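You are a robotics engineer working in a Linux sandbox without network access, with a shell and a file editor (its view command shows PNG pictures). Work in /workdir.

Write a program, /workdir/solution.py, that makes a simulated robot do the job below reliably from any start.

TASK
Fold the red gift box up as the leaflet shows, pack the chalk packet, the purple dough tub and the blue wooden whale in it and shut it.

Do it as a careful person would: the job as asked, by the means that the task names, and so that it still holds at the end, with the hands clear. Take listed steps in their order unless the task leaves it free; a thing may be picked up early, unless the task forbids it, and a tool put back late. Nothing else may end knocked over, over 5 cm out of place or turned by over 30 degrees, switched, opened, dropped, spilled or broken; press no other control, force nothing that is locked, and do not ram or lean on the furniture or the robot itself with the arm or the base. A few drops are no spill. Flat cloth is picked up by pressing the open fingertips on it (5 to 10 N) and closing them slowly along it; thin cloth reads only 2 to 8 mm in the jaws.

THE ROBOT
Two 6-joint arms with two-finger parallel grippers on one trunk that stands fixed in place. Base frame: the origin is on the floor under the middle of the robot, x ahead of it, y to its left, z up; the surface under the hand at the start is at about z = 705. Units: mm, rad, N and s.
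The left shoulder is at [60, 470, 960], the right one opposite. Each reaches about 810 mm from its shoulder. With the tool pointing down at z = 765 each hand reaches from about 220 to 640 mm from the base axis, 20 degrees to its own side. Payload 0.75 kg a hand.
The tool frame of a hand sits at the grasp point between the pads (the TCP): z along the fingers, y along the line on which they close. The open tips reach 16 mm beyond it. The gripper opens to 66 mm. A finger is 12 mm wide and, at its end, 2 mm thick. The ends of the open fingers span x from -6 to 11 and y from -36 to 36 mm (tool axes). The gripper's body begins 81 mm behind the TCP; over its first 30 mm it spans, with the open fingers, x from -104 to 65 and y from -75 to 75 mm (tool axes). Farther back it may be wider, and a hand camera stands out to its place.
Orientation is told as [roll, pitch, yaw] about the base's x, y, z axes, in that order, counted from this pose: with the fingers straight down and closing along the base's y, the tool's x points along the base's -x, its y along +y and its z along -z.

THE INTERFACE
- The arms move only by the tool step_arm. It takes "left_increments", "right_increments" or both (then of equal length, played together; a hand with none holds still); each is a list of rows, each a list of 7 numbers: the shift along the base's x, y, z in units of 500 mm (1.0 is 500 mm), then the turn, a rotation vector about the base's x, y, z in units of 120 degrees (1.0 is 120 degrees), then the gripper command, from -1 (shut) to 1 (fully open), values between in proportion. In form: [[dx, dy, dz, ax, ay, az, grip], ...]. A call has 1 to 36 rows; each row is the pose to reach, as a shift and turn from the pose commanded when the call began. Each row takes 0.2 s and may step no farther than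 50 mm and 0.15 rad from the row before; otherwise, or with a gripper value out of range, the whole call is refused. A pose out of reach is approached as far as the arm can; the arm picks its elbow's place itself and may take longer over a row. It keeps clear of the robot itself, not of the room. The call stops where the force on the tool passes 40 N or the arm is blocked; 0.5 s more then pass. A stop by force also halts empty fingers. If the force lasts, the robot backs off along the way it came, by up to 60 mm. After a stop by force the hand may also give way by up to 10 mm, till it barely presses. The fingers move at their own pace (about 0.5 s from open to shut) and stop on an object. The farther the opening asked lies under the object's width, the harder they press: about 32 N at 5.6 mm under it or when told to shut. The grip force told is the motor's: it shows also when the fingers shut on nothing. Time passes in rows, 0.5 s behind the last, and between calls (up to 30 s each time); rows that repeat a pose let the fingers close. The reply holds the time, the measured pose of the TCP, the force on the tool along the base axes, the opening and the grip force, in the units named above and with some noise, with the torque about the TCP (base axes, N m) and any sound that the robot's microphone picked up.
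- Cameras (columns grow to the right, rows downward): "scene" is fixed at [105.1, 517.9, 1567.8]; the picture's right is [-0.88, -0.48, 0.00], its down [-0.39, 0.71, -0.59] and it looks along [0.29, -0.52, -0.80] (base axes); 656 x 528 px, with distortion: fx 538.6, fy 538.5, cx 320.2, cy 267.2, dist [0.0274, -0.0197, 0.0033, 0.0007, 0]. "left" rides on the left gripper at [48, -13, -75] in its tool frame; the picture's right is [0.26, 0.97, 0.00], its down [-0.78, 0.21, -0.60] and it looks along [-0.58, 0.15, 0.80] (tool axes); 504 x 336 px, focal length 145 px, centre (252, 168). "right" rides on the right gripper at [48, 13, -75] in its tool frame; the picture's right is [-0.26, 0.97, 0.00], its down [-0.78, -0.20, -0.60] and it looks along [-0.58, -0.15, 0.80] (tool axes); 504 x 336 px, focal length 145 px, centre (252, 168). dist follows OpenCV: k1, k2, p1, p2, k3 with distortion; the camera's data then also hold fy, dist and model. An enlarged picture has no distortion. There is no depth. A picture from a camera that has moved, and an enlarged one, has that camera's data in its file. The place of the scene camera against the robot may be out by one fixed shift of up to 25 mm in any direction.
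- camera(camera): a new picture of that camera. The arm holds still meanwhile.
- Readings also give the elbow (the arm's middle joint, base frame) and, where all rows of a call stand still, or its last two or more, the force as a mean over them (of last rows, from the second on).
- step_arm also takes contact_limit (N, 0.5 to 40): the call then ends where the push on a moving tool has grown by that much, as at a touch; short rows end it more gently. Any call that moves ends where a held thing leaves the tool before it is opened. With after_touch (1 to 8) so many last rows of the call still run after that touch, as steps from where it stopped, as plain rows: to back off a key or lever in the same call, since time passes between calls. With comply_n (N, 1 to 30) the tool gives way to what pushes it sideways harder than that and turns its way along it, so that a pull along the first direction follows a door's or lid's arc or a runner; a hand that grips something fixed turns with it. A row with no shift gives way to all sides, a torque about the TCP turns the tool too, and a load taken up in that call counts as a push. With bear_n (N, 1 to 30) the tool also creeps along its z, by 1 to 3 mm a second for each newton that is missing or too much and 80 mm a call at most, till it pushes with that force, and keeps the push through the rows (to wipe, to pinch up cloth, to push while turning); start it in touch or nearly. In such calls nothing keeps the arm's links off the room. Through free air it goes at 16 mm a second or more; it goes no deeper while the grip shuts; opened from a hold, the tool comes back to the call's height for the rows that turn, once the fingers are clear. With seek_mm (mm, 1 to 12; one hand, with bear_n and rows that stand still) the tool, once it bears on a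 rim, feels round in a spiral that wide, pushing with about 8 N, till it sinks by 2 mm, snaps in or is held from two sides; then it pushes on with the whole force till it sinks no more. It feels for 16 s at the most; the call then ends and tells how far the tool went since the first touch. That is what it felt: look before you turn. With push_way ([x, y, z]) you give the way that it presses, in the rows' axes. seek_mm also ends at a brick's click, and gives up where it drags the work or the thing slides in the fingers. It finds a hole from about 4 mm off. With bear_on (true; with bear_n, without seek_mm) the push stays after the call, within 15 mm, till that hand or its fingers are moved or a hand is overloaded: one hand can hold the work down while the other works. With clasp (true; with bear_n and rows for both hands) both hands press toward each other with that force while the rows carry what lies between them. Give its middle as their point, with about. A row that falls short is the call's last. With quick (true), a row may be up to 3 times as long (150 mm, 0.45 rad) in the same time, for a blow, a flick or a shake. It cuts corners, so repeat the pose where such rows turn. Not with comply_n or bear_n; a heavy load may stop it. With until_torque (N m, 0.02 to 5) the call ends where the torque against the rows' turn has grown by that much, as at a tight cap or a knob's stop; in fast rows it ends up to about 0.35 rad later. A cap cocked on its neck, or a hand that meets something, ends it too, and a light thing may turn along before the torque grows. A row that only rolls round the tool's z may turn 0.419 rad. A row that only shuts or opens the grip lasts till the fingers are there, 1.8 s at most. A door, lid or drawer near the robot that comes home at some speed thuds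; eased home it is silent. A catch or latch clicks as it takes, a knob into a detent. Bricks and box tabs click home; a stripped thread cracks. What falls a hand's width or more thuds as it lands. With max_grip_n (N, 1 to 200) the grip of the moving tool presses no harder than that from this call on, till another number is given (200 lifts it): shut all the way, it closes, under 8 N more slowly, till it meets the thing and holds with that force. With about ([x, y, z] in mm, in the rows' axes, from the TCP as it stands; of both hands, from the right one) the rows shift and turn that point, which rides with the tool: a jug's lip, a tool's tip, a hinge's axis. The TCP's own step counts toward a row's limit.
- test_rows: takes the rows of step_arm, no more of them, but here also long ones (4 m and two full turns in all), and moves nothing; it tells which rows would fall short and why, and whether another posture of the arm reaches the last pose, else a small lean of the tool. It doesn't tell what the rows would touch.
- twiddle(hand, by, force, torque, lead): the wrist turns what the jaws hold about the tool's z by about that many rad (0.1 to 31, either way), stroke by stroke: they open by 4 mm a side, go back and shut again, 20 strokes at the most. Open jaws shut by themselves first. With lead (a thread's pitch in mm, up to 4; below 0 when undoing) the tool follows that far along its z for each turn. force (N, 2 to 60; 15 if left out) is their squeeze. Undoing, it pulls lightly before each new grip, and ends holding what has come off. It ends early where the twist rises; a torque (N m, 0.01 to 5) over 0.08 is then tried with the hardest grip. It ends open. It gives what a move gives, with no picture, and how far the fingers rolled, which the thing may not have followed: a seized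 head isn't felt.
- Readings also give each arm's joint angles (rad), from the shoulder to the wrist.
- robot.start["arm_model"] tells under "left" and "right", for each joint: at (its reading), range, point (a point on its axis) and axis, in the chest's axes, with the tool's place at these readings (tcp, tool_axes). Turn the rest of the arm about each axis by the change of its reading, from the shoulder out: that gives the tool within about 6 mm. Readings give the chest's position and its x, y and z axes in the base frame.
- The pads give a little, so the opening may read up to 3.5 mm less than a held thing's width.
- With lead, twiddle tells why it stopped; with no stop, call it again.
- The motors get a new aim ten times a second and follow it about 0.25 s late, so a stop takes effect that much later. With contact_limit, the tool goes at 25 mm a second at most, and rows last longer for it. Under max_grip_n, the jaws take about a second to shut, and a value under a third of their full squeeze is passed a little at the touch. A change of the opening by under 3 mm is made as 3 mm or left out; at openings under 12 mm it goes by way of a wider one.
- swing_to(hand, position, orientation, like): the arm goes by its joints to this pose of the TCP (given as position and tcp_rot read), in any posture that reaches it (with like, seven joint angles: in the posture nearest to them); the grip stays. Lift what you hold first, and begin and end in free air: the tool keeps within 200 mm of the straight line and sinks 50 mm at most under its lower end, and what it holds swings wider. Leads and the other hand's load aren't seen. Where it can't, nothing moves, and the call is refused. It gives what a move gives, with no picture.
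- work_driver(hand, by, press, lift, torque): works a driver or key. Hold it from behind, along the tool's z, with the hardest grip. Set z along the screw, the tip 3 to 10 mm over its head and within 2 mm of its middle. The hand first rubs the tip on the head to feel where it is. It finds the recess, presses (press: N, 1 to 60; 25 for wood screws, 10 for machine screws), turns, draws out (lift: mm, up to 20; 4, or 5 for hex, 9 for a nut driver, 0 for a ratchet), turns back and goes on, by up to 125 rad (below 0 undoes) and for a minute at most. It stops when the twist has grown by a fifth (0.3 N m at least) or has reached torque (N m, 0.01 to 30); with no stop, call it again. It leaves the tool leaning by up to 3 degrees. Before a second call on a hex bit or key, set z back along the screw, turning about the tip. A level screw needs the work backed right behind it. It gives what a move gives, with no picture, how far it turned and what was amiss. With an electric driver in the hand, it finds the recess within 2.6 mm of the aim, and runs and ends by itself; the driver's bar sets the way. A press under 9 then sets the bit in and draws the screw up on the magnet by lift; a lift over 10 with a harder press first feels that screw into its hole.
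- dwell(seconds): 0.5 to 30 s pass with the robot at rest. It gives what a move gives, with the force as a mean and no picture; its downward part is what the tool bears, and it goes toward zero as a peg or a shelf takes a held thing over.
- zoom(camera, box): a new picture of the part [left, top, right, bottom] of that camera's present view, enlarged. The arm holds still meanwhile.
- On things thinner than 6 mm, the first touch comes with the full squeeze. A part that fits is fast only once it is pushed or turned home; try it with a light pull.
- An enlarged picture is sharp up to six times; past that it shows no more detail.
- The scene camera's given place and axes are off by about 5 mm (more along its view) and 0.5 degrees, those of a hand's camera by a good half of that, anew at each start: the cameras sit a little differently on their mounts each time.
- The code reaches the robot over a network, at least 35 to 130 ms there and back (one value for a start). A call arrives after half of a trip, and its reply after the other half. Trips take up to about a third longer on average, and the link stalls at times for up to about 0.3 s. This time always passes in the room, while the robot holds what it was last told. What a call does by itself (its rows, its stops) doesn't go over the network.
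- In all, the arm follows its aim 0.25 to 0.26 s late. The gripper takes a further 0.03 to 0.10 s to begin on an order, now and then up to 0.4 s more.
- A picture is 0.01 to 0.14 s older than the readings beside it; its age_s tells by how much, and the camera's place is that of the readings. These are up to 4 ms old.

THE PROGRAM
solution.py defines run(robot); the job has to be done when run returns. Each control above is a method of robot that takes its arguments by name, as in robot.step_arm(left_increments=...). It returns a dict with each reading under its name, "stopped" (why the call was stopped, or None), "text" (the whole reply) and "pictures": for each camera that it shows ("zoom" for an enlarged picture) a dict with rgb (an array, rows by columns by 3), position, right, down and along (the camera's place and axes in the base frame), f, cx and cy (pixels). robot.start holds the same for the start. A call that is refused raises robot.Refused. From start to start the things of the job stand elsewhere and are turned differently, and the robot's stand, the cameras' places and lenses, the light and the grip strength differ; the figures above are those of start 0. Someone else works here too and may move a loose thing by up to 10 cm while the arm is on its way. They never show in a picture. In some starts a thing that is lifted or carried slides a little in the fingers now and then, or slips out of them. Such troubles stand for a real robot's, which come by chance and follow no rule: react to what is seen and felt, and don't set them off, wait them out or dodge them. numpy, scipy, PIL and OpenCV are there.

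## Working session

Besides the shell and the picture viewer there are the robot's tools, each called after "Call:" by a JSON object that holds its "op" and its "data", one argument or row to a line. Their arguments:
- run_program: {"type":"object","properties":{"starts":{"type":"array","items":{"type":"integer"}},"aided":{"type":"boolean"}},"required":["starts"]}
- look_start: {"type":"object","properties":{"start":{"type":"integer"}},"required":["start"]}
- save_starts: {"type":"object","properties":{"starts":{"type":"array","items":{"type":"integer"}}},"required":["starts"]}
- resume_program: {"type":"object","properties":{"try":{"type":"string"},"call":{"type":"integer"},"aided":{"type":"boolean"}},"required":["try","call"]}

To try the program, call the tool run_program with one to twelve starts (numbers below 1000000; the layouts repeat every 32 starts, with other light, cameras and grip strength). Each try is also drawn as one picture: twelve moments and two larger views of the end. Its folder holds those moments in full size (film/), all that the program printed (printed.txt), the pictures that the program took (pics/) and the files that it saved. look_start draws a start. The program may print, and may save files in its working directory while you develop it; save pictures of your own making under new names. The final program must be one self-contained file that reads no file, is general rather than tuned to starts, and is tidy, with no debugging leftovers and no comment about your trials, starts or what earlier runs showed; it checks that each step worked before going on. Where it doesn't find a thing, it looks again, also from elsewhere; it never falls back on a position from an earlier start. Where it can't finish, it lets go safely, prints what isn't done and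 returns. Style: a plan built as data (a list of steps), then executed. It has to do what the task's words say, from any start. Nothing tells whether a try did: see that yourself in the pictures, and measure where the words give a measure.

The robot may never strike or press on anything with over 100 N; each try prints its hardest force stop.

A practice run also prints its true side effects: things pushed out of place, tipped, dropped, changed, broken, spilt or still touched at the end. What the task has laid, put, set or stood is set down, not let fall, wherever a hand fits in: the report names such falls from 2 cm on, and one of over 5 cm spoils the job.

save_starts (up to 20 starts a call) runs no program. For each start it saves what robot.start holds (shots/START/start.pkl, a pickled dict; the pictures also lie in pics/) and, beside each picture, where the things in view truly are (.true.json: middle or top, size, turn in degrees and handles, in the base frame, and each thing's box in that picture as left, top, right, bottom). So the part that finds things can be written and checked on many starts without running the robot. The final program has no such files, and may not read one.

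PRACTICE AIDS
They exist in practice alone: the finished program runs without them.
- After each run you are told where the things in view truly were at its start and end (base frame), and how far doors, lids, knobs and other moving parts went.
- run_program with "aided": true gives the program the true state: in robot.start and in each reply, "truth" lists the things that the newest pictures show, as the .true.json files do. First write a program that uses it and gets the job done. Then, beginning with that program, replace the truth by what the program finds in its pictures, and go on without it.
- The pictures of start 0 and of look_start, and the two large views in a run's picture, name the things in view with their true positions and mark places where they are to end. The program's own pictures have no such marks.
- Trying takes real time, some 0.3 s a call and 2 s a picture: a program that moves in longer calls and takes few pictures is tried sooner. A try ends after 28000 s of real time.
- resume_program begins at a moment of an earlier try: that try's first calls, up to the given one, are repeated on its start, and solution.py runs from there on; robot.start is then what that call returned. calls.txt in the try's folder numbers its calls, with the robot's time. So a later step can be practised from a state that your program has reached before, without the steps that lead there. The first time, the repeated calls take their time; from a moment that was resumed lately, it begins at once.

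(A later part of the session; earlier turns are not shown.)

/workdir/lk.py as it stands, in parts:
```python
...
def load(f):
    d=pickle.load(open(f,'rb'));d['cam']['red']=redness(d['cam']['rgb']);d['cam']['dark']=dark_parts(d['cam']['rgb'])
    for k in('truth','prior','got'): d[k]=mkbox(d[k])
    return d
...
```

```bash
cd /workdir && cat src/f_fold.py src/i_skills.py
```

```text
# ---------------------------------------------------------------- folding

TAPER = 0.093       # the pads lean apart behind their tips by this much per mm
SQUARE = -1.5       # roll at which one tip is on the card and the other just over the table
FULL_ROLL = 47.0


def set_after(peak):
    """The bend that a crease keeps once it has been bent this far."""
    return max(0.0, 0.6 * (peak - 17))


class Flap:
    """A panel seen along its crease. A narrow strip between two creases may come before it and takes half the bend."""

    def __init__(self, length, strip=0.0):
        self.length, self.strip = length, strip

    def point(self, bend, share=1.0):
        """The point of its outer face at this share of its length."""
        along, normal = np.array([cosd(bend), sind(bend)]), np.array([sind(bend), -cosd(bend)])
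        root = self.strip * np.array([cosd(bend / 2), sind(bend / 2)]) + (0, CARD / 2)
        return root + share * self.length * along + CARD / 2 * normal

    def jaw_gap(self, bend, roll, anchor):
        """The gap at which the outer finger meets it while the inner one stands at anchor."""
        across, up = np.array([cosd(roll), sind(roll)]), np.array([-sind(roll), cosd(roll)])
        edge, normal = self.point(bend) - (anchor, CARD), np.array([sind(bend), -cosd(bend)])
        return edge @ (across - TAPER * up) if bend < roll + 85 else (edge @ normal) / (across @ normal)

    def course(self, bend, most, inmost):
        """Where the inner finger stands, and the (bend, roll) by which the outer one lifts it as far as it can.

        A low flap's edge sticks on the pad and rises with the roll; a steep one slides and can be shut in the jaws."""
        e, h = self.point(bend)
        anchor = max(inmost, e - TAPER * h - OPEN + 4)
        held_at = (self.point(bend) - (anchor, CARD)) @ (-sind(SQUARE), cosd(SQUARE))
        roll, course = SQUARE, [(bend, SQUARE)]
        while bend - roll < 42 and roll < (FULL_ROLL if held_at > 8 else 38) and bend < most:
            bend += 3
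            edge = self.point(bend) - (anchor, CARD)
            roll = min(FULL_ROLL, heading(edge) - math.degrees(math.asin(held_at / np.linalg.norm(edge))))
            course.append((bend, roll))
        while bend - roll >= 42 and bend < most:
            bend = min(most, bend + 5)
            roll = min(roll + 3.5, FULL_ROLL, heading(self.point(bend, 0.75) - (anchor, CARD)))
            course.append((bend, roll))
        return anchor, course


def ear_poses(box, name, flip, most=140):
    """One finger stands inside the corner, where it backs the side, and the other sweeps the ear round against it."""
    side, _, out, _ = PANELS[name]
    inward, ahead = -box.axes @ PANELS[side][2], box.axes @ out
    anchor = np.array([17.0, -30.0])
    foot = box.at(PANELS[side][1][0], PANELS[name][1][1], CARD) + anchor[0] * inward + anchor[1] * ahead
    overhang = 50 * cosd(box.bends[side]) - 30 * sind(min(0, box.bends[name]))
    swings = np.arange(25, 70)
    clear = anchor[0] - (OPEN + 4) * sind(swings) + 19 * cosd(swings) < -overhang - 8
    first = swings[np.argmax(clear)] if clear.any() else swings[-1]
    tips = [anchor + OPEN * np.array([-sind(first), cosd(first)])]
    for bend in np.linspace(0, most, 15):
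        radius = 28 + 4 * bend / 140
        tips.append(radius * np.array([sind(bend), cosd(bend)]) + CARD / 2 * np.array([-cosd(bend), sind(bend)]))
    return [Section(foot, unit(u * inward + v * ahead), box.axes[:, 2], flip).pose(0, 0, 3.5, min(OPEN, math.hypot(u, v)))
            for u, v in tips - anchor]


def tuck_poses(box, name, flip, most=121):
    """One finger stands on the back wall, and the other draws the ear in toward it."""
    side, _, out, _ = PANELS[name]
    inward, ahead = -box.axes @ PANELS[side][2], box.axes @ out
    anchor = np.array([72.0, 25.0])
    foot = box.at(PANELS[side][1][0], PANELS[name][1][1], CARD) + anchor[0] * inward + anchor[1] * ahead
    tips = [40 * np.array([sind(bend), cosd(bend)]) for bend in np.linspace(22, most, 14)]
    return [Section(foot, unit(u * inward + v * ahead), box.axes[:, 2], flip).pose(0, 0, 5, math.hypot(u, v))
            for u, v in tips - anchor]

# ---------------------------------------------------------------- the steps of folding

class Step:
    """A step of the plan. It has several variants; for each, tracks gives the poses of the hands that it needs."""

    variants, tries = (1, -1), 4

    def tracks(self, job, variant):
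        return {job.left: self.poses(job.box, variant)}

    def eases(self, job, places, which):
        """How easy each variant would be with the box at these places."""
        return np.array([places.ease(self.tracks(job, variant), which) for variant in self.variants])

    def will_do(self, job):
        """Whether the work can go on although the last try has not quite got there."""
        return False


class Bend(Step):
    """A step that is done once a panel is seen to stay at its goal."""

    def __init__(self, panel, goal, slack=10):
        self.panel, self.goal, self.slack = panel, goal, slack
        self.name = f'fold the {panel}'

    def bend(self, box):
        return box.bends[self.panel] + (box.bends['inner wall'] if self.panel == 'wall top' else 0)

    def done(self, job):
        return self.bend(job.box) >= self.goal

    def will_do(self, job):
        return self.bend(job.box) >= self.goal - self.slack


def plant(hand, pose, grip, aside=np.zeros(3)):
    """Set the fingertips down on the card."""
    if hand.fly(raised(shifted(pose, aside), 68), raised(pose, 4), within=1.2):
        raise Failed('the hand met something on its way down')
    hand.play([raised(pose, h) for h in (2, 0.5, 0, 0, 0, 0)], [0, 0, 0, 5, 11, 14], max_grip_n=grip)


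def bear(hand, poses, force):
    """Run through the poses while pressing the card to the table."""
    return hand.play(poses, force - 3, bear_n=force, push_way=[0, 0, -1])


def let_spring_back(hand, section):
    """Ease the jaws open round a flap and lift them off it."""
    p, r = hand.pose()
    roll = math.degrees(math.asin(section.flip * r[2, 1]))
    e, h = section.local(fingertips((p, r)) - r[:, 1] * section.flip * hand.gap / 2)
    gaps = np.linspace(hand.gap, OPEN, 2 + int((OPEN - hand.gap) / 9))
    rolls = np.linspace(roll, max(roll - 15, 15), len(gaps))
    hand.play([jaws(section.pose(e, h + 3, *at), told) for *at, told in
               zip([roll, roll, *rolls, rolls[-1]], [gaps[0], gaps[0], *gaps, OPEN], [hand.goal[2]] * 3 + [*gaps])])
    hand.move(raised(hand.goal, 65))


class Crease(Bend):
    """One finger pins the card beside a crease while the other lifts the flap, a little farther with each stroke."""

    tries = 7

    def __init__(self, panel, goal, flap, most, inmost, push, slack=10):
        super().__init__(panel, goal, slack)
        self.flap, self.most, self.inmost, self.push = flap, most, inmost, push

    def course(self, box):
        return self.flap.course(max(0.0, self.bend(box)) + (self.panel == 'front wall'), self.most, self.inmost)

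    def poses(self, box, flip):
        """A flap that lies low is caught by the friction on its edge alone, so the box is dragged by it to press harder."""
        section, (anchor, course) = box.section(self.panel, flip), self.course(box)
        first = course[0][0]
        roll, drag = SQUARE - 0.7 * (first < 5), 12 * (first < 15)
        gap = self.flap.jaw_gap(first, SQUARE, anchor)
        closing = np.linspace(OPEN, gap, 3 + int(max(0, OPEN - gap) / 8))
        poses = [jaws(section.pose(anchor, CARD, roll, max(gap, told)), told) for told in closing]
        poses += [jaws(section.pose(anchor - share * drag, CARD, roll, gap), gap - 8 - 2 * share * drag) for share in (0.2, 0.4, 0.6)]
        for bend, roll in course[1:] + course[-1:] * 2:
            gap, share = max(CARD, self.flap.jaw_gap(bend, roll, anchor)), min(1, 0.6 + (bend - first) / 60)
            under = 8 + 1.4 * drag * np.clip((45 - bend) / 15, 0, 1)
            poses.append(jaws(section.pose(anchor - share * drag, CARD, roll, gap), max(0, gap - under)))
        return poses

    def perform(self, job, flip):
        hand = job.left
        job.look_before(hand, self.poses(job.box, flip)[0])
        section, poses, course = job.box.section(self.panel, flip), self.poses(job.box, flip), self.course(job.box)[1]
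        first, peak = course[0][0], course[-1][0]
        plant(hand, poses[0], 13 if first < 15 else 11 if peak > 120 else 8, 14 * section.out)
        bear(hand, poses, self.push)
        if peak > 120:
            job.session.call('dwell', seconds=30)
        let_spring_back(hand, section)
        rest = max(first, set_after(peak))
        if self.panel == 'wall top':
            job.expect({'wall top': rest / 2, 'inner wall': rest / 2}, 10)
        else:
            job.expect({self.panel: rest}, 15)
            job.expect({ear: job.box.bends[ear] for ear in offspring(self.panel)[1:] if 'ear' in ear}, 8)


class FirmRoot(Bend):
    """The outer finger slides under the inner wall up to the narrow wall top, and pinches that upright."""

    def poses(self, box, flip):
        section, (r, t) = box.section('wall top', flip), box.frames()['inner wall']
        anchor = section.local(r @ (0, -185, 0) + t)[0] - OPEN + 3.5
        gap = 8.3 - anchor
        under = zip([SQUARE, SQUARE, 0, 4, 8, 10, 10, 8, 5, 2, 0, *[SQUARE] * 3], [OPEN, OPEN, *np.linspace(62, gap, 10), gap, gap])
        over = zip([SQUARE, SQUARE, *np.linspace(0, 44, 14), 44, 44], gap - np.r_[0, 0, np.linspace(1, 9, 14), 9, 9])
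        return ([section.pose(anchor, CARD, *at) for at in under]
                + [jaws(section.pose(anchor, CARD, roll, gap), max(0, gap - 8)) for roll, gap in over])

    def perform(self, job, flip):
        hand = job.left
        job.look_before(hand, self.poses(job.box, flip)[0])
        section, poses = job.box.section('wall top', flip), self.poses(job.box, flip)
        plant(hand, poses[0], 14, 14 * section.out)
        bear(hand, poses, 28)
        let_spring_back(hand, section)
        job.expect({'wall top': 65}, 20)
        job.expect({'inner wall': job.box.bends['inner wall']}, 6)


class SweepEar(Bend):
    """Turn an ear inward, round a finger that stands in the corner."""

    grip, push, hold, back_to, rest = 8, 14, 0.5, 7, 72

    def poses(self, box, flip):
        return ear_poses(box, self.panel, flip)

    def stroke(self, hand, poses):
        return hand.path([poses[0], poses[0], *poses, (None, None, poses[-1][2] - 4), (None,)], swivel=0.08)

    def perform(self, job, flip):
        hand, side = job.left, PANELS[self.panel][0]
        job.look_before(hand, self.poses(job.box, flip)[0])
        poses = self.poses(job.box, flip)
        plant(hand, poses[0], self.grip)
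        bear(hand, self.stroke(hand, poses), self.push)
        job.session.call('dwell', seconds=self.hold)
        off = hand.pose()[0] - poses[-1][0] + 4 * Z
        hand.move((poses[-1][0] + off,), (None,), *[shifted(pose, off) for pose in poses[:self.back_to - 1:-1]], swivel=0.12)
        hand.move(raised(hand.goal, 70))
        job.expect({self.panel: self.rest}, 20)
        job.expect({side: job.box.bends[side]}, 7)


class TuckEar(SweepEar):
    """Draw a back ear on past square, so that the back wall will rise behind it."""

    grip, push, hold, back_to, rest = 30, 16, 30, 2, 92

    def poses(self, box, flip):
        return tuck_poses(box, self.panel, flip)

    def stroke(self, hand, poses):
        return poses[:1] * 2 + poses + poses[-1:] * 2


FRONT_HOME = {name: 89.5 for name in PANELS if name.endswith(('side', 'front ear', 'front wall', 'wall top', 'inner wall'))}


class RollIn(Step):
    """Draw the front wall up by its inner wall, roll that over the ears, and squeeze it till its tabs stand over their slots."""

    name = 'roll the front wall over the ears'
    # The inner fingertip's e and h, the roll and the gap.
    OVER = [(0, 73, 20, 66), (-18, 63, -20, 66), (-24, 60, -22, 46), (-49, 57, -22, 46), (-54.4, 52.4, -21, 45),
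            (-61.3, 42, -12, 42), (-57.4, 30, -3, 38)]
    AGAIN = [(-54, 90, 0, 66), (-54, 70, 0, 66), (-54, 25, 0, 66)]
    UNDER = [(-54, 19, 0, 36), (-49, 11, 0, 30), (-44, 6, 0, 24), (-40, 5, 0, 18)]

    def poses(self, box, flip):
        section, (r, t) = box.section('front wall', flip), box.frames()['inner wall']
        e, h = section.local(r @ (0, -185, 0) + t)
        hook = [(e + 23.7, h + 19.3, 30, 66), (e + 17.7, h + 3.3, 30, 66), (e + 11.7, h - 5.7, 30, 66)]
        return [section.pose(*at) for at in (self.AGAIN if e < -15 and h < 55 else hook + self.OVER) + self.UNDER]

    def done(self, job):
        return job.box.bends['front wall'] > 80 and job.box.bends['wall top'] + job.box.bends['inner wall'] > 165

    def perform(self, job, flip):
        hand = job.left
        job.look_before(hand, job.box.section('front wall', flip).pose(-30, 20, 0, OPEN))
        section, poses = job.box.section('front wall', flip), self.poses(job.box, flip)
        hand.fly(raised(poses[0], 20), poses[0], poses[1], within=1.5)
        job.session.clicks = 0
        for index, pose in enumerate(poses[2:], 2):
            hand.move(pose, step=4 if index < len(poses) - len(self.UNDER) else 2, swivel=0.05, max_grip_n=200)
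        hand.move((None, None, 0), (None,), (None,))
        for roll in (8, 0, 10, -4, 0):
            hand.move(jaws(section.pose(-36, 4, roll, 10), 0), (None,), step=2, swivel=0.05)
            if roll == 0 and hand.gap < 10.5:
                break
        home = hand.gap < 10.5
        hand.move((None, None, 30), (None,), (None,), (None,))
        hand.move(raised(hand.goal, 75))
        job.box = job.box.placed(*job.box.at(0, 27)[:2], job.box.yaw)
        job.expect({name: 89 for name in PANELS if name.endswith(('side', 'front ear'))}, 2)
        if job.session.clicks >= 2:
            job.lock(FRONT_HOME)
        elif home:
            job.expect({'front wall': 90, 'wall top': 78, 'inner wall': 101}, 3)
        else:
            job.expect({'front wall': 85, 'wall top': 73, 'inner wall': 56}, 8)


class ClickTabs(Step):
    """Press on top of the front wall till its two tabs click into the floor."""

    name, tries, ALONG = 'click the tabs of the front wall home', 3, (0, 50, -50)

    def __init__(self):
        self.presses, self.height = 0, np.inf

    def poses(self, box, flip):
        section = box.section('front wall', flip, self.ALONG[self.presses % 3])
        return [section.pose(-4, h, 0, 0, 0) for h in (72, 60, 58, 56, 55, 55, 55)]

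    def done(self, job):
        return job.session.clicks >= 2

    def will_do(self, job):
        return self.height < 59 and job.box.bends['front wall'] > 82

    def perform(self, job, flip):
        hand = job.left
        job.look_before(hand, raised(self.poses(job.box, flip)[0], -60))
        poses = self.poses(job.box, flip)
        hand.fly(poses[0], poses[0], poses[1], within=1.5)
        hand.play(poses[2:], [0, 0, 4, 8, 10], max_grip_n=200)
        for force in (15, 28):
            hand.play([hand.goal] * 8, 10, bear_n=force, push_way=[0, 0, -1])
        self.presses, self.height = self.presses + 1, fingertips(hand.pose())[2] - job.box.origin[2]
        hand.move(raised(poses[0], 10))
        job.lock(FRONT_HOME)


def lid_point(wall, lid, far):
    """(e, h) from the back crease of a point on the outside of the lid, this far from its own crease."""
    return (np.array([0, CARD / 2]) + 51 * toward(wall)[:2] + far * toward(wall + lid)[:2]
            + CARD / 2 * toward(wall + lid - 90)[:2])


class RaiseLid(Bend):
    """One hand tips the box by its front wall, so that the other can get under the lid and stand it up."""

    variants = [(holder, flip, lean, slide) for holder, leans, slides in (('left', (0,), (0, 60, 120)), ('right', (-35, 0, 35), (0,)))
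                for flip in (1, -1) for lean in leans for slide in slides]
    # The box's tilt, the share of its slide toward the lifting hand, and that hand's e and h.
    COURSE = np.array([(20, 0, 215, 68), (20, 0, 160, 68), (8, 0, 158, 70), (-4, 0, *lid_point(23, 12, 118)),
                       (-6, 0.15, *lid_point(35, 19, 118)), (-6, 0.45, *lid_point(50, 28, 118)),
                       (-6, 0.75, *lid_point(63, 37, 118)), (-6, 1, *lid_point(76, 45, 118))])

    def hold(self, box, variant, tilt, share):
        _, flip, lean, slide = variant
        front = box.section('front wall', flip)
        pose = leaned(front.pose(-3.4, 14, 0, 0, 0), front.point(-3.4, 14), turn(front.out, lean))
        return shifted(leaned(pose, front.point(1.5, 0), turn(box.axes[:, 0], tilt)), -front.out * share * slide)

    def tracks(self, job, variant):
        holder, lifter = (job.left, job.right)[::1 if variant[0] == 'left' else -1]
        back = job.box.section('back wall')
        axes = tool(heading(back.out) + 180, heading(back.out), 62)
        rows = np.vstack([np.linspace(a, b, 6, endpoint=False) for a, b in zip(self.COURSE, self.COURSE[1:])] + [self.COURSE[-1:]])
        return {holder: [self.hold(job.box, variant, 0, 0)] + [self.hold(job.box, variant, *row[:2]) for row in rows],
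                lifter: [(back.point(e + share * variant[3], h) - TIP * axes[:, 2], axes, 40)
                         for _, share, e, h in [(0, 0, 228, 68), *rows]]}

    def perform(self, job, variant):
        holder, lifter = self.tracks(job, variant)
        job.park(lifter)
        job.look_before(holder, self.hold(job.box, variant, 0, 0))
        holding, lifting = self.tracks(job, variant).values()
        job.take_wall(holder, holding[0], 25)
        back = job.box.axes[:, 1]
        job.approach(lifter, raised(shifted(lifting[0], 10 * back), 50))
        lifter.fly(lifting[0], within=3)
        holder.play([self.hold(job.box, variant, tilt, 0) for tilt in (*np.linspace(0, 20, 8), 20)])
        if not play_together({holder: holding[1:] + holding[-1:], lifter: lifting[1:] + lifting[-1:]}):
            job.session.call('dwell', seconds=30)
            lifter.play(lifting[:18:-2])
        lifter.move(shifted(lifter.goal, 80 * back))
        holder.move(self.hold(job.box, variant, 0, 1))
        job.leave_wall(holder)
        job.box = job.box.placed(*job.box.at(0, variant[3])[:2], job.box.yaw)
        job.expect({'back wall': 45}, 15)
        job.expect({'lid': 13}, 5)
        job.park(job.right)
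```

```bash
cd /workdir && cat src/l_job.py src/h_place.py src/g_eyes.py
```

```text
# ---------------------------------------------------------------- the job

class Job:
    """The two hands, and what is known of the box, the presents and the room."""

    def __init__(self, robot):
        self.session = Session(robot)
        self.left, self.right = Hand(self.session, 'left'), Hand(self.session, 'right')
        self.box = self.room = None
        self.doubts = {}        # how far each bend may be off (degrees)
        self.places = {}        # where each present was last seen, and its yaw
        self.surveyed = False   # whether the box has been seen whole since it was last touched

    # ---- getting about

    @property
    def safe_height(self):
        return max(TABLE + 50, self.box.top if self.box else 0) + 45

    def over(self, hand, pose):
        return hand.arm.pulled_in(raised(pose, max(0, self.safe_height - fingertips(pose)[2])))

    def approach(self, hand, pose):
        """Bring an empty hand to a pose from above."""
        if fingertips(hand.pose())[2] < self.safe_height - 10:
            hand.move(self.over(hand, hand.goal))
        if hand.gap < OPEN - 2:
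            hand.move((None, None, OPEN), (None,), (None,), max_grip_n=200)
        hand.swing(self.over(hand, pose))
        if fingertips(pose)[2] < self.safe_height and hand.fly(hand.arm.pulled_in(pose)):
            raise Failed('the hand met something on its way down')

    def park(self, hand):
        spot = np.array([330, 1.1 * hand.arm.shoulder[1], TABLE + 320])
        if np.linalg.norm(hand.pose()[0] - spot) > 40:
            self.approach(hand, (spot, DOWN))

    def make_way_for(self, hand):
        self.park(self.right if hand is self.left else self.left)

    def look_at(self, hand, point, yaws, distance):
        self.approach(hand, lookout(hand, point, yaws, distance))

    # ---- keeping track of the box

    def expect(self, bends, doubt):
        self.box = self.box.bent(bends)
        self.doubts |= dict.fromkeys(bends, doubt)

    def lock(self, bends):
        """Take note of creases that can no longer move."""
        self.box = self.box.bent(bends)
        self.doubts = {name: doubt for name, doubt in self.doubts.items() if name not in bends}

    def refit(self, box, cam, spread, least_share):
        """Fit the box to a picture, and keep the result if enough of its edges bear it out."""
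        box, covariance, share = fit_box(box, cam, spread, self.doubts)
        if share > least_share:
            self.box = box
            left = np.maximum(2.5, 1.5 * np.sqrt(np.diag(covariance)[6:]))
            self.doubts = {name: min(doubt, new, 8) for (name, doubt), new in zip(self.doubts.items(), left)}
        return share > least_share

    def survey(self):
        """Find the box and its bends from high above it, looking wider and from elsewhere if need be."""
        fresh, yaws = [name for name, doubt in self.doubts.items() if doubt > 10], np.array([0, 180])
        for reach, turned, distance in ((40, 0, 420), (160, 0, 460), (260, 70, 460), (260, -70, 460)):
            cam = self.overview(reach, turned + yaws, distance)
            box = locate_box(self.box, cam, reach, self.box.yaw + np.arange(-reach / 4, reach / 4 + 1, 5))[0]
            for name in fresh:
                box = fit_box(box, cam, [4, 4, 1, 0.2, 0.2, 1.5], {other: 3 for other in self.doubts if other != name})[0]
                box = box.bent({name: scan_bend(box, cam, name, self.doubts[name])})
            if self.refit(box, cam, [4, 4, 2, 0.3, 0.3, 1.5], 0.8 - reach / 1500):
                break
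        else:
            raise Failed('the box is not to be seen')
        if any(self.doubts[name] > 5 for name in fresh):
            self.refit(self.box, self.overview(40, yaws + 60, 330), [4, 4, 2, 0.3, 0.3, 1.5], 0.7)
        self.box, self.surveyed = self.box.placed(*self.box.origin[:2], self.box.yaw), True

    def overview(self, reach, yaws, distance):
        corners = np.vstack(self.box.corners())
        middle = (corners.min(0) + corners.max(0)) / 2
        self.look_at(self.left, middle, self.box.yaw + yaws, distance)
        return self.left.view(corners + reach * np.sign(corners - middle) * (1, 1, 0))

    def look_before(self, hand, pose):
        """Look at the box from just above where the hand is going, so that the arm's errors cancel."""
        self.surveyed = False
        self.approach(hand, raised(pose, 110))
        if not self.refit(self.box, hand.view(), [3, 3, 2, 0.3, 0.3, 0.7], 0.6):
            raise Failed('the box is not where it was')

    # ---- keeping track of the presents

    def on_ground(self, place):
        """The point of the box's floor, the tray's floor or the table under a place."""
        in_box = (np.abs(self.box.local(place)[:2]) < (90, 75)).all()
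        return np.r_[place[:2], TABLE + (CARD if in_box else TRAY_FLOOR * self.room.in_tray(place))]

    def find(self, present):
        """Look for a present where it was last, then farther round, then in the box and in the tray."""
        last = self.places[present.name][0]
        for point, reach, yaws in ((last, 110, (0, 180)), (last, 220, (90, -90)), (self.box.origin, 220, (45, -135)),
                                   (self.room.tray[0], 260, (45, -135))):
            hand, point = self.left if point[1] > 0 else self.right, self.on_ground(point)
            self.make_way_for(hand)
            self.look_at(hand, point, yaws, 200 + reach)
            cam = hand.view(point + block(*[(-reach - 40, reach + 40)] * 2, 0, 0))
            seen = present.find(cam, point, reach, self.room.is_open)
            if seen:
                self.places[present.name] = self.on_ground(seen[0]), seen[1]
                return
        raise Failed(f'the {present.name} is not to be seen')

    # ---- moving the box

    def take_wall(self, hand, pose, force):
        if hand.fly(jaws(shifted(pose, -55 * pose[1][:, 2]), 38), jaws(pose, 38), within=1.5):
            raise Failed('the hand met something on its way down')
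        hand.move((None, None, 0), (None,), (None,), max_grip_n=force)
        if not 1 < hand.gap < 14:
            raise Failed('the hand has missed the wall')

    def leave_wall(self, hand):
        hand.move((None, None, 34), (None,), (None,))
        hand.move(shifted(hand.goal, -60 * hand.goal[1][:, 2]))

    def handles(self, box):
        """Poses by which the box can be moved: holding a side that stands, or else pressing on its floor."""
        sides = [name for name in ('left side', 'right side') if box.bends[name] > 60]
        if not sides:
            return [Section(box.at(0, y), box.axes[:, axis], Z, flip).pose(0, CARD, 0, OPEN, 0)
                    for y, axis in ((40, 0), (40, 1)) for flip in (1, -1)]
        return [box.section(name, flip).pose(*(26 * toward(box.bends[name])[:2]), box.bends[name] - 90, 0, 0)
                for name in sides for flip in (1, -1)]

    def move_box(self, route):
        """Slide the box along the route, as far as one hold can take it."""
        hand = self.left
        tracks = list(zip(*[self.handles(self.box.placed(*place)) for place in route]))

        def range_of(index):
            eases = [float(ease_of(hand, self.room, *stacked(tracks[index][:n + 1]))) for n in range(len(route))]
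            clear = self.box.distance(on_hand(BODY, *tracks[index][0][:2])).min() > 5
            return clear, sum(ease > 0.2 for ease in eases), eases[-1] if eases[-1] > 0.2 else eases[0]

        index = max(range(len(tracks)), key=range_of)
        count = max(2, range_of(index)[1])
        self.look_before(hand, tracks[index][0])
        first = self.handles(self.box)[index]
        track = [shifted(pose, first[0] - tracks[index][0][0]) for pose in tracks[index][:count]]
        if first[2] == OPEN:
            plant(hand, first, 8)
            bear(hand, hand.path([first, *track, track[-1]], step=8), 12)
            hand.move(raised(jaws(hand.pose(), OPEN), 40))
        else:
            self.take_wall(hand, first, 20)
            hand.move(*[raised(pose, 1) for pose in track], (None,), step=12, swivel=0.06)
            self.leave_wall(hand)
        self.box = self.box.placed(*route[count - 1])

    def make_room(self, step, later):
        """Move the box till the hands can do this step, and give the variant that they do most easily."""
        for moves in range(6):
            places = Places(self.box, self.room, False)
            eases = step.eases(self, places, [places.here])[:, 0]
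            if max(eases) > 0.7 - 0.12 * moves:
                break
            handles = self.handles(self.box)
            route = find_route(self.box, self.room, [{self.left: [pose]} for pose in handles], handles[0][2] < OPEN,
                               [partial(other.eases, self) for other in (step, *later[:7])])
            if len(route) < 2:
                break
            self.move_box(route)
            self.survey()
        if max(eases) < 0.05:
            raise Failed('there is no place where the hands can do it')
        return step.variants[int(np.argmax(eases))]

    # ---- getting to know the place

    def calibrate(self, hand, first, point, box, trust):
        pictures = [first]
        for pose in calibration_poses(hand.arm, point):
            if self.room is None or self.room.clearance(on_hand(np.vstack([FINGERS, BODY]), *pose)).min() > 15:
                hand.fly(pose)
                pictures.append(hand.picture())
        box, agreeing = calibrate(hand.arm, pictures, box, trust)
        hand.goal = (*hand.pose(), OPEN)
        return box, agreeing, pictures

    def find_blank(self):
        """Find the flat blank, and learn the left arm's errors from it. Gives the pictures taken."""
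        for x, y, yaw in ((400, 280, 0), (400, 280, 180), (380, 100, 90), (380, 480, -90)):
            point = np.array([x, y, TABLE])
            self.look_at(self.left, point, (yaw,), 460)
            first = self.left.picture()
            box, cover = locate_box(Box(point, np.eye(3)), self.left.arm.camera(first), 280, np.arange(0, 360, 6))
            if cover > 0.4:
                point = np.clip(box.origin, (350, 250, 0), (450, 400, TABLE))
                box, agreeing, pictures = self.calibrate(self.left, first, point, box, 40)
                if agreeing >= 4:
                    self.box = box
                    return pictures
        raise Failed('the flat box is not to be seen')

    def find_presents(self):
        """Find the tray and what lies in it. Gives the tray and the pictures taken."""
        hand, pictures, point = self.right, [], np.array([420, -150, TABLE + TRAY_FLOOR])
        for yaw, reach in ((90, 260), (90, 200), (-90, 260), (0, 260), (180, 260)):
            self.look_at(hand, point, (yaw,), 440)
            pictures.append(hand.picture(point + block((-reach, reach), (-reach, reach), 0, 0)))
            cam = hand.arm.camera(pictures[-1])
            tub = TUB.find(cam, point, reach)
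            if tub and np.linalg.norm(tub[0] - point) < 40:
                found = {present: present.find(cam, tub[0], 125) for present in (CHALK, TUB, WHALE)}
                if all(found.values()):
                    self.places = {present.name: place for present, place in found.items()}
                    return find_tray(cam, tub[0]), pictures
            point = tub[0] if tub else point
        raise Failed('the presents are not to be seen')

    def look_round(self):
        self.park(self.right)
        pictures = self.find_blank()
        for y, yaw in ((420, 0), (130, 0), (480, -90)):
            self.look_at(self.left, np.array([520, y, TABLE]), (yaw,), 440)
            pictures.append(self.left.picture())
        cams = [self.left.arm.camera(picture) for picture in pictures]
        self.survey()
        self.park(self.left)
        end = min((self.box.at(0, y) for y in (-110, 230)), key=lambda point: point[1])
        self.look_at(self.right, end, (90, -90), 420)
        pictures = self.calibrate(self.right, self.right.picture(), end, self.box, 5)[2]
        tray, more = self.find_presents()
        self.room = Room(cams + [self.right.arm.camera(picture) for picture in pictures + more], self.box, tray)
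        self.park(self.right)

    # ---- working through the plan

    def let_go(self):
        """Open both hands and lift them clear."""
        for hand in (self.left, self.right):
            if fingertips(hand.pose())[2] < self.safe_height - 10:
                if hand.gap > 25 and hand.squeeze > 4:
                    hand.touch(fingertips(hand.pose())[2] - TABLE)
                hand.move(jaws(hand.pose(), min(OPEN, hand.gap + 20)), (None,), (None,), max_grip_n=200)
                hand.move(self.over(hand, hand.goal))
        self.park(self.right)

    def carry_out(self, step, later):
        """Try a step till it is seen to be done."""
        tries, mishaps = 0, 0
        while True:
            if not self.surveyed:
                self.survey()
            if step.done(self) or tries >= step.tries and step.will_do(self):
                return
            if tries >= step.tries:
                raise Failed('it has not worked in several tries')
            try:
                step.perform(self, self.make_room(step, later))
                tries += 1
            except Failed:
                mishaps += 1
                if mishaps > 4:
                    raise
                self.let_go()
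            self.surveyed = False

# ---------------------------------------------------------------- where the box must stand for a step

def both_sides(points):
    return np.array([(x, side * y, z) for x, y, z in points for side in (1, -1)], float)


# Points on the outside of an open hand, in tool axes.
FINGERS = both_sides([(2, 36, 16), (15, 55, -30), (-15, 55, -30)])
BODY = both_sides([(0, 62, -55), (18, 76, -72), (-18, 76, -72), (0, 76, -98), (0, 30, -72), (64, 28, -71), (64, 28, -93),
                   (-75, 24, -95), (-115, 24, -95), (-115, 24, -135), (35, 35, -200), (-35, 35, -200)])


def on_hand(points, p, r):
    return p[..., None, :] + points @ np.swapaxes(r, -1, -2)


def stacked(poses):
    return np.array([pose[0] for pose in poses]), np.array([pose[1] for pose in poses])


def ease_of(hand, room, p, r):
    """How easily a hand follows paths that run along the last axis: 0 is at the limit of its reach or room, 1 is at ease."""
    on_table = np.where(p[..., 2] < TABLE + 30, p[..., 0] - room.front, np.inf).min(-1)
    clear = room.clearance(on_hand(np.vstack([FINGERS, BODY]), p, r)).min((-1, -2))
    return np.min([hand.arm.margins(p, r) / 0.2, clear / 25, on_table / 20], 0)


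class Places:
    """A grid of places (x, y, yaw) to which the box could be moved, with the one where it stands."""

    STRIDE = np.array([20, 20, 15])

    def __init__(self, box, room, may_turn):
        self.box, self.room = box, room
        here = np.array([*box.origin[:2], box.yaw])
        low = np.minimum(np.ceil(((230, -60) - here[:2]) / self.STRIDE[:2]), 0).astype(int)
        high = np.maximum(((600, 620) - here[:2]) // self.STRIDE[:2], 0).astype(int)
        grid = np.mgrid[low[0]:high[0] + 1, low[1]:high[1] + 1, :24 if may_turn else 1]
        self.shape = grid.shape[1:]
        self.all = here + grid.reshape(3, -1).T * self.STRIDE
        self.here = np.ravel_multi_index((*-low, 0), self.shape)
        self.turns = Rotation.from_euler('z', self.all[:, 2:] - box.yaw, degrees=True).as_matrix()

    def carried(self, points, which):
        """Where points that go with the box would be at these places."""
        origins = np.c_[self.all[which, :2], np.full(len(which), self.box.origin[2])]
        return (points - self.box.origin) @ np.swapaxes(self.turns[which], 1, 2) + origins[:, None]

    def ease(self, tracks, which):
        """How easily the hands follow their tracks, which go with the box, at these places."""
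        eases = []
        for hand, poses in tracks.items():
            p, r = stacked(poses[:-1:max(1, len(poses) // 5)] + poses[-1:])
            eases.append(np.minimum(ease_of(hand, self.room, self.carried(p, which), self.turns[which, None] @ r),
                                    self.box.distance(on_hand(BODY, p, r)).min() / 8))
        return np.min(eases, 0)

    def crowding(self):
        """How badly the box comes up against other things, or hangs over the table's edge, at each place."""
        which, frames = np.arange(len(self.all)), self.box.frames()
        outline = np.vstack([SAMPLES[name][0][::9] @ frames[name][0].T + frames[name][1] for name in PANELS])
        middles = self.carried(np.array([self.box.origin, self.box.at(0, 90)]), which)
        return (np.maximum(0, 18 - self.room.clearance(self.carried(outline, which))).sum(1) / 10
                + np.maximum(0, self.room.front + 85 - middles[..., 0].min(1)) / 3)

    def costs(self, toll):
        """The cost of the cheapest way to each place, given the toll for passing each."""
        lengths = np.linalg.norm(np.mgrid[-1:2, -1:2, -1:2], axis=0)
        cost = np.full(self.shape, np.inf)
        cost.flat[self.here] = 0
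        for _ in range(60):
            fenced = np.pad(cost, ((1, 1), (1, 1), (0, 0)), constant_values=np.inf)
            nearest = grey_erosion(fenced, structure=-lengths, mode='wrap')[1:-1, 1:-1]
            cost = np.minimum(cost, nearest + toll.reshape(self.shape))
        return cost.ravel()

    def route(self, cost, to):
        """The cheapest way from here to a place, as a list of places."""
        route = [to]
        while route[0] != self.here:
            apart = self.all - self.all[route[0]]
            apart = np.c_[apart[:, :2], wrap(apart[:, 2])] / self.STRIDE
            near = np.flatnonzero((np.abs(apart).max(1) < 1.5) & (cost < cost[route[0]]))
            route.insert(0, near[np.argmin(cost[near] + np.linalg.norm(apart[near], axis=1))])
        return route


def find_route(box, room, handles, may_turn, wants):
    """A way for the box to a place that suits the first of the wants, and those after it too if possible.

    The handles are the ways to take hold of it; each want rates places."""
    places = Places(box, room, may_turn)
    crowding = places.crowding()
    toll = np.where(crowding < crowding[places.here] + 10, crowding, np.inf)
    which = np.flatnonzero(np.isfinite(toll))
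    held = np.max([places.ease(tracks, which) for tracks in handles], 0)
    toll[which] += np.where(held > min(0.3, held[which == places.here][0] - 0.1), 3 * np.maximum(0, 1 - held), np.inf)
    cost = places.costs(toll)
    which = np.flatnonzero(np.isfinite(cost))
    worth, lasting = -cost[which] / 60 - crowding[which] / 4, 1.0
    for index, want in enumerate(wants):
        ease = want(places, which).max(0)
        if index == 0:
            worth += 12 * np.minimum(ease, 0.6) + 3 * np.minimum(ease, 1.3)
        else:
            lasting = np.minimum(lasting, np.clip(ease - 0.4, 0, 0.8))
            worth += 0.5 * lasting
        keep = np.argsort(-worth)[:500]
        which, worth, lasting = which[keep], worth[keep], np.broadcast_to(lasting, ease.shape)[keep]
    return places.all[places.route(cost, which[0])]

# ---------------------------------------------------------------- looking

def lookout(hand, point, yaws, distance):
    """The most upright pose from which the hand camera sees a point past the fingers, with its rows along y turned by a yaw."""
    arm, lens = hand.arm, hand.lens
    tcp, axes = arm.forward(lens['angles'])
    eye = (lens['position'] - tcp + distance * unit(lens['along'] - 0.53 * lens['down'])) @ axes
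    twist, home = 90 - heading(lens['right'] @ axes), heading(arm.shoulder - point)
    for lean in range(0, 70, 5):
        poses = [(point - r @ eye, r) for r in (tool(yaw - twist, home, lean) for yaw in yaws)]
        best = max(poses, key=lambda pose: arm.margin([pose]))
        if arm.margin([best]) > 0.2:
            return best
    raise Failed('a place to look at is out of reach')


def calibration_poses(arm, point):
    """Poses of many kinds from which the hand sees a point on the table."""
    home, poses = heading(arm.shoulder - point), []
    for distance, yaw, lean_to, lean in [(260, 0, 0, 5), (160, 60, 60, 22), (140, 100, -40, 12), (130, 25, 180, 15),
                                         (130, -45, -70, 28), (120, -90, 120, 12), (110, -20, 20, 30)]:
        for more in range(0, 60, 5):
            r = tool(0, home, more) @ DOWN @ tool(home + 180 + yaw, home + lean_to, lean)
            if arm.margin([(point - distance * r[:, 2], r)]) > 0.15 and -r[2, 2] * distance > 85:
                poses.append((point - distance * r[:, 2], r))
                break
    return poses


def calibrate(arm, pictures, box, trust):
    """Find the arm's joint offsets from pictures of the flat blank, whose place is known to trust (mm).

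    Gives the blank and the number of pictures that agree."""
    spread = np.r_[np.radians([1.5, 1.5, 1.5, 2, 2.5, 2]), trust, trust, trust / 5]
    first = np.r_[np.zeros(6), box.origin[:2], box.yaw]
    arm.mount, x, views = find_mount(arm, pictures), first, {}

    def misfit(x):
        origin, axes, rows = np.r_[x[6:8], TABLE], turn(Z, x[8]), [(x - first) / spread]
        for angles, p, r, weight in views.values():
            true_p, true_r = arm.forward(angles + x[:6])
            rows.append(weight @ np.r_[origin + axes @ p - true_p, np.degrees(log_rot(axes @ r @ true_r.T))])
        return np.concatenate(rows)

    for index in [*range(len(pictures))] * 2:
        cam, guess = arm.camera(pictures[index], x[:6]), box.placed(*x[6:])
        if len(views) < 2:
            guess = locate_box(guess, cam, 80, guess.yaw + np.arange(-8, 9, 2))[0]
        seen, doubt, share = fit_box(guess, cam, [12, 12, 12, 3, 3, 2], {})
        p, r = arm.forward(cam['angles'] + x[:6])
        views.pop(index, None)
        if share > 0.35:
            lever = np.eye(6)
            lever[:3, 3:] = np.radians(np.cross(np.eye(3), p - seen.origin)).T
            noise = lever @ doubt @ lever.T * 4 + np.diag([1.2, 1.2, 1.2, 0.3, 0.3, 0.3]) ** 2
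            views[index] = cam['angles'], (p - seen.origin) @ seen.axes, seen.axes.T @ r, np.linalg.inv(np.linalg.cholesky(noise))
            x = least_squares(misfit, x, loss='soft_l1').x
    arm.offsets = x[:6]
    return box.placed(*x[6:]), int(np.sum(np.linalg.norm(misfit(x)[9:].reshape(-1, 6), axis=1) < 5))
```

View /workdir/start0/pics/000_scene.png

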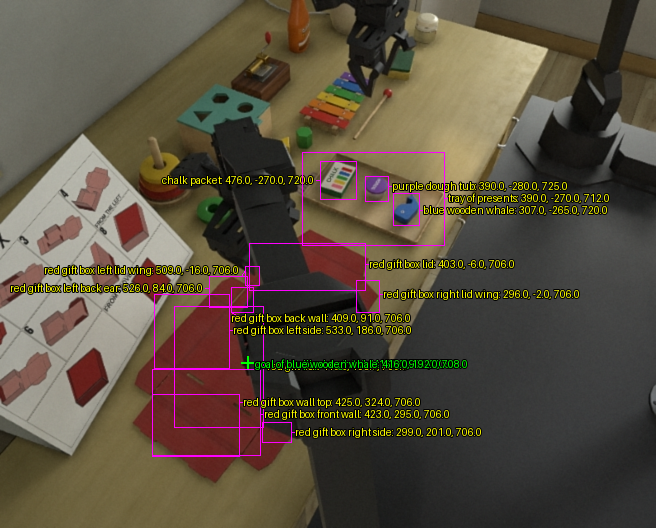

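```bash
cd /workdir && ls v | head -100; ls runs | tail -12; cat start0/pics/000_scene.true.json 2>/dev/null | head -5; ls start0/pics; cat show.sh last.sh
```

```text
a.png
b.png
f0.png
f1.png
f10.png
f11.png
f12.png
f13.png
f14.png
f15.png
f16.png
f17.png
f18.png
f19.png
f2.png
f3.png
f4.png
f5.png
f6.png
f7.png
f8.png
f9.png
m.png
m0.png
m1.png
room10.pkl
room15.pkl
room18.pkl
room22.pkl
room28.pkl
room29.pkl
room4.pkl
room5.pkl
063_start29
064_start29
065_start29
066_start29
067_start29
068_start29
069_start29
070_start29
071_start29
072_start29
073_start29
074_start29
000_left.json
000_left.png
000_right.json
000_right.png
000_scene.json
000_scene.png
#!/bin/bash
# show.sh RUN [first-line-pattern] : condensed log
for d in /workdir/runs/$1*; do echo "#### $(basename $d)"; sed 's/  */ /g; s/\[ /[/g; s/ \]/]/g; s/\.0,/,/g; s/\.0\]/]/g; s/== mark/=/' $d/log.txt | sed -n "/${2:-.}/,\$p" | cut -c1-${3:-200} | tr '\n' '|' | sed 's/|=/\n=/g'; echo; grep -v '^$' $d/printed.txt | tail -4 | cut -c1-200; done
#!/bin/bash
R=$(ls -d /workdir/runs/* | tail -1); cat $R/log.txt | sed 's/  */ /g; s/\[ /[/g; s/ \]/]/g; s/\.0,/,/g; s/\.0\]/]/g' | sed -E "s/ (${3:-zzz})=[-0-9~]+//g" | cut -c1-${1:-260}; echo $R; ls $R/pics/*.png | tail -${2:-16} | xargs -n1 basename | sed 's/.png//' | tr '\n' ' '
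```

```bash
cd /workdir && cat src/j_pack.py; python3 - <<'E'
import json,glob
f=sorted(glob.glob('shots/0/pics/*scene*.true.json'))
print(f)
for t in json.load(open(f[0])):
    if 'gift box' in t['name'] : print({k:v for k,v in t.items() if k not in('box',)})
E
```

```text
# ---------------------------------------------------------------- packing

PRESENTS = CHALK, TUB, WHALE


def about_z(degrees):
    return Rotation.from_euler('z', np.reshape(degrees, (-1, 1)), degrees=True).as_matrix().reshape(*np.shape(degrees), 3, 3)


def grasps_of(present):
    """Poses of the hand on a present, in the present's own axes, and how awkward each of them is."""
    poses, costs = [], []
    for flip, lean, roll in product((0, 180), (0, 18, -18, 35, -35), (0, 8, -8)):
        axes = turn(Z, flip) @ turn(Y, lean) @ turn(X, roll) @ DOWN
        height = 6 + 4 * abs(sind(lean)) + present.width / 2 * abs(sind(roll))
        poses.append(((present.grip_at, 0, height) - TIP * axes[:, 2], axes))
        costs.append(abs(lean) / 150 + abs(roll) / 20)
    return *stacked(poses), np.array(costs)


def holding(spots, p, r):
    """The poses of a hand with the grasp (p, r) on a present at spots (x, y, z, yaw)."""
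    turns = about_z(spots[..., 3])
    return spots[..., :3] + (turns @ p[..., None])[..., 0], turns @ r


def way_between(source, target, height):
    """Spots from a source up to a height, across, and down to a target."""
    change = target - source
    change[..., 3] = wrap(change[..., 3])
    way = source[..., None, :] + change[..., None, :] * np.array([0, 0, 0.25, 0.5, 0.75, 1, 1])[:, None]
    way[..., 1:-1, 2] = TABLE + height
    return way


class Pack(Step):
    """Put a present in its place in the box; if no hand reaches both, the right hand first sets it down for the left."""

    tries, GRIP, OVER_TRAY, OVER_WALL = 6, 9, 46, 68

    def __init__(self, present, slot, yaw):
        self.present, self.slot, self.yaw = present, slot, yaw
        self.name = f'pack the {present.name}'

    def slots(self, box):
        return np.array([(*box.at(*self.slot, CARD), box.yaw + self.yaw + half) for half in (0, 180)])

    def poses(self, box, flip):
        p, r, _ = grasps_of(self.present)
        pose = holding(self.slots(box)[int(flip > 0)], p[0], r[0])
        return [raised(pose, self.OVER_WALL), pose]

    def eases(self, job, places, which):
        """The lid must not stand between the box and the tray."""
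        facing = cosd(places.all[which, 2])
        return np.minimum(super().eases(job, places, which), 0.9 + 2 * facing)

    def beyond(self, job):
        """How far the present lies outside the part of the floor that the lid's flaps leave free."""
        corners = job.box.local(self.present.corners(*job.places[self.present.name]))[:, :2]
        return np.maximum((-79, -61) - corners, corners - (79, 74)).max()

    def done(self, job):
        return self.beyond(job) <= 0

    def will_do(self, job):
        return self.beyond(job) < 10

    def rate(self, job, hand, sources, targets, height):
        """How easily a hand takes the present from each source to each target with each grasp."""
        p, r, costs = grasps_of(self.present)
        p, r = holding(way_between(sources[:, None, None], targets[:, None], height), p[:, None], r[:, None])
        fingers = on_hand(FINGERS - np.sign(FINGERS) * Y * (OPEN - self.present.width - 8) / 2, p, r)
        body = on_hand(BODY, p, r)
        gaps = [job.room.clearance(body) / 25, job.box.distance(body) / 12, 0.4 + job.box.distance(fingers) / 12]
        gaps += [0.3 + other.distance(fingers, *job.places[other.name]) / 15 for other in PRESENTS if other is not self.present]
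        return np.min([np.minimum(hand.arm.margins(p, r) / 0.2, 1), *[gap.min((-1, -2)) for gap in gaps]], 0) - costs

    def halfway_spots(self, job):
        """Free spots on the table or in the tray, as near to both shoulders as may be."""
        room, points = job.room, level_grid(np.array([400, 0, TABLE]), 200, 20).reshape(-1, 3)
        free = room.in_tray(points, -52) | (room.clearance(points + 15 * Z) > 50) & (points[:, 0] > room.front + 60)
        free &= job.box.distance(points + 30 * Z) > 70
        for other in PRESENTS:
            free &= (other is self.present) | (other.distance(points, *job.places[other.name]) > 55)
        points = points[free]
        farther = np.hypot(points[:, 0] - job.left.arm.shoulder[0], np.abs(points[:, 1]) + job.left.arm.shoulder[1])
        return np.array([(*job.on_ground(point), yaw) for point in points[np.argsort(farther)[:16:2]] for yaw in range(0, 360, 30)])

    def choose(self, job):
        """The hand, grasp, source and target of the next carry, and its height."""
        place, yaw = job.places[self.present.name]
        sources = np.array([(*place, yaw + more) for more in (range(0, 180, 30) if self.present is TUB else (0,))])
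        slots, spots = self.slots(job.box), self.halfway_spots(job)
        options = [(hand, slots, self.OVER_WALL, self.rate(job, hand, sources, slots, self.OVER_WALL)) for hand in (job.left, job.right)]
        if max(option[3].max() for option in options) < 0.5 and len(spots):
            onward = self.rate(job, job.left, spots, slots, self.OVER_WALL).max((1, 2))[:, None]
            first = self.rate(job, job.right, sources, spots, self.OVER_TRAY)
            options.append((job.right, spots, self.OVER_TRAY, 0.8 * np.minimum(first, onward) + 0.1 * (first + onward) - 0.15))
        hand, targets, height, eases = max(options, key=lambda option: option[3].max())
        source, target, grasp = np.unravel_index(eases.argmax(), eases.shape)
        if eases.max() < -0.7:
            raise Failed('it lies where no hand can take it')
        return hand, [part[grasp] for part in grasps_of(self.present)[:2]], sources[source], targets[target], height

    def pick(self, job, hand, grasp, spot):
        """Close in on the present by sight and grip it. Gives the spot where it was."""
        present = self.present
        job.make_way_for(hand)
        job.approach(hand, hand.arm.pulled_in(raised(holding(spot, *grasp), 110)))
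        for _ in range(2):
            seen = present.find(hand.view(spot[:3] + block((-75, 75), (-75, 75), 0, 20)), spot[:3], 24)
            turned = seen and (seen[1] - spot[3] + present.symmetry / 2) % present.symmetry - present.symmetry / 2
            if not seen or abs(turned) > 30:
                raise Failed(f'the {present.name} is not where it was')
            spot = np.r_[seen[0], spot[3] + turned * (present is not TUB)]
            hand.fly(raised(holding(spot, *grasp), 38), within=1.5)
        if hand.move(holding(spot, *grasp), step=4, contact_limit=16) and hand.pose()[0][2] > holding(spot, *grasp)[0][2] + 6:
            raise Failed('the hand met something on its way down')
        hand.move((None, None, 0), *[(None,)] * 4, max_grip_n=self.GRIP)
        if abs(hand.gap - present.width) > 8:
            raise Failed(f'the hand has missed the {present.name}')
        return spot

    def perform(self, job, variant):
        present = self.present
        job.find(present)
        if self.done(job):
            return
        hand, grasp, source, target, height = self.choose(job)
        way = list(zip(*holding(way_between(self.pick(job, hand, grasp, source), target, height), *grasp)))
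        stopped = hand.move(*way[1:-1], (None,), step=14, swivel=0.07, carrying=True) or \
            hand.move(raised(way[-1], 14), step=6, carrying=True)
        job.places[present.name] = job.on_ground(fingertips(hand.pose())), target[3]
        if stopped or hand.gap < present.width - 10:
            raise Failed(f'the {present.name} has not come along')
        hand.move(raised(way[-1], -2), step=1.5, contact_limit=9)
        hand.move(jaws(hand.pose(), hand.gap + 9), (None,), (None,))
        hand.move(raised(hand.goal, 75), step=12)
        job.find(present)
        job.park(job.right)
['shots/0/pics/000_scene.true.json']Traceback (most recent call last):
  File "<stdin>", line 5, in <module>
TypeError: string indices must be integers, not 'str'
```

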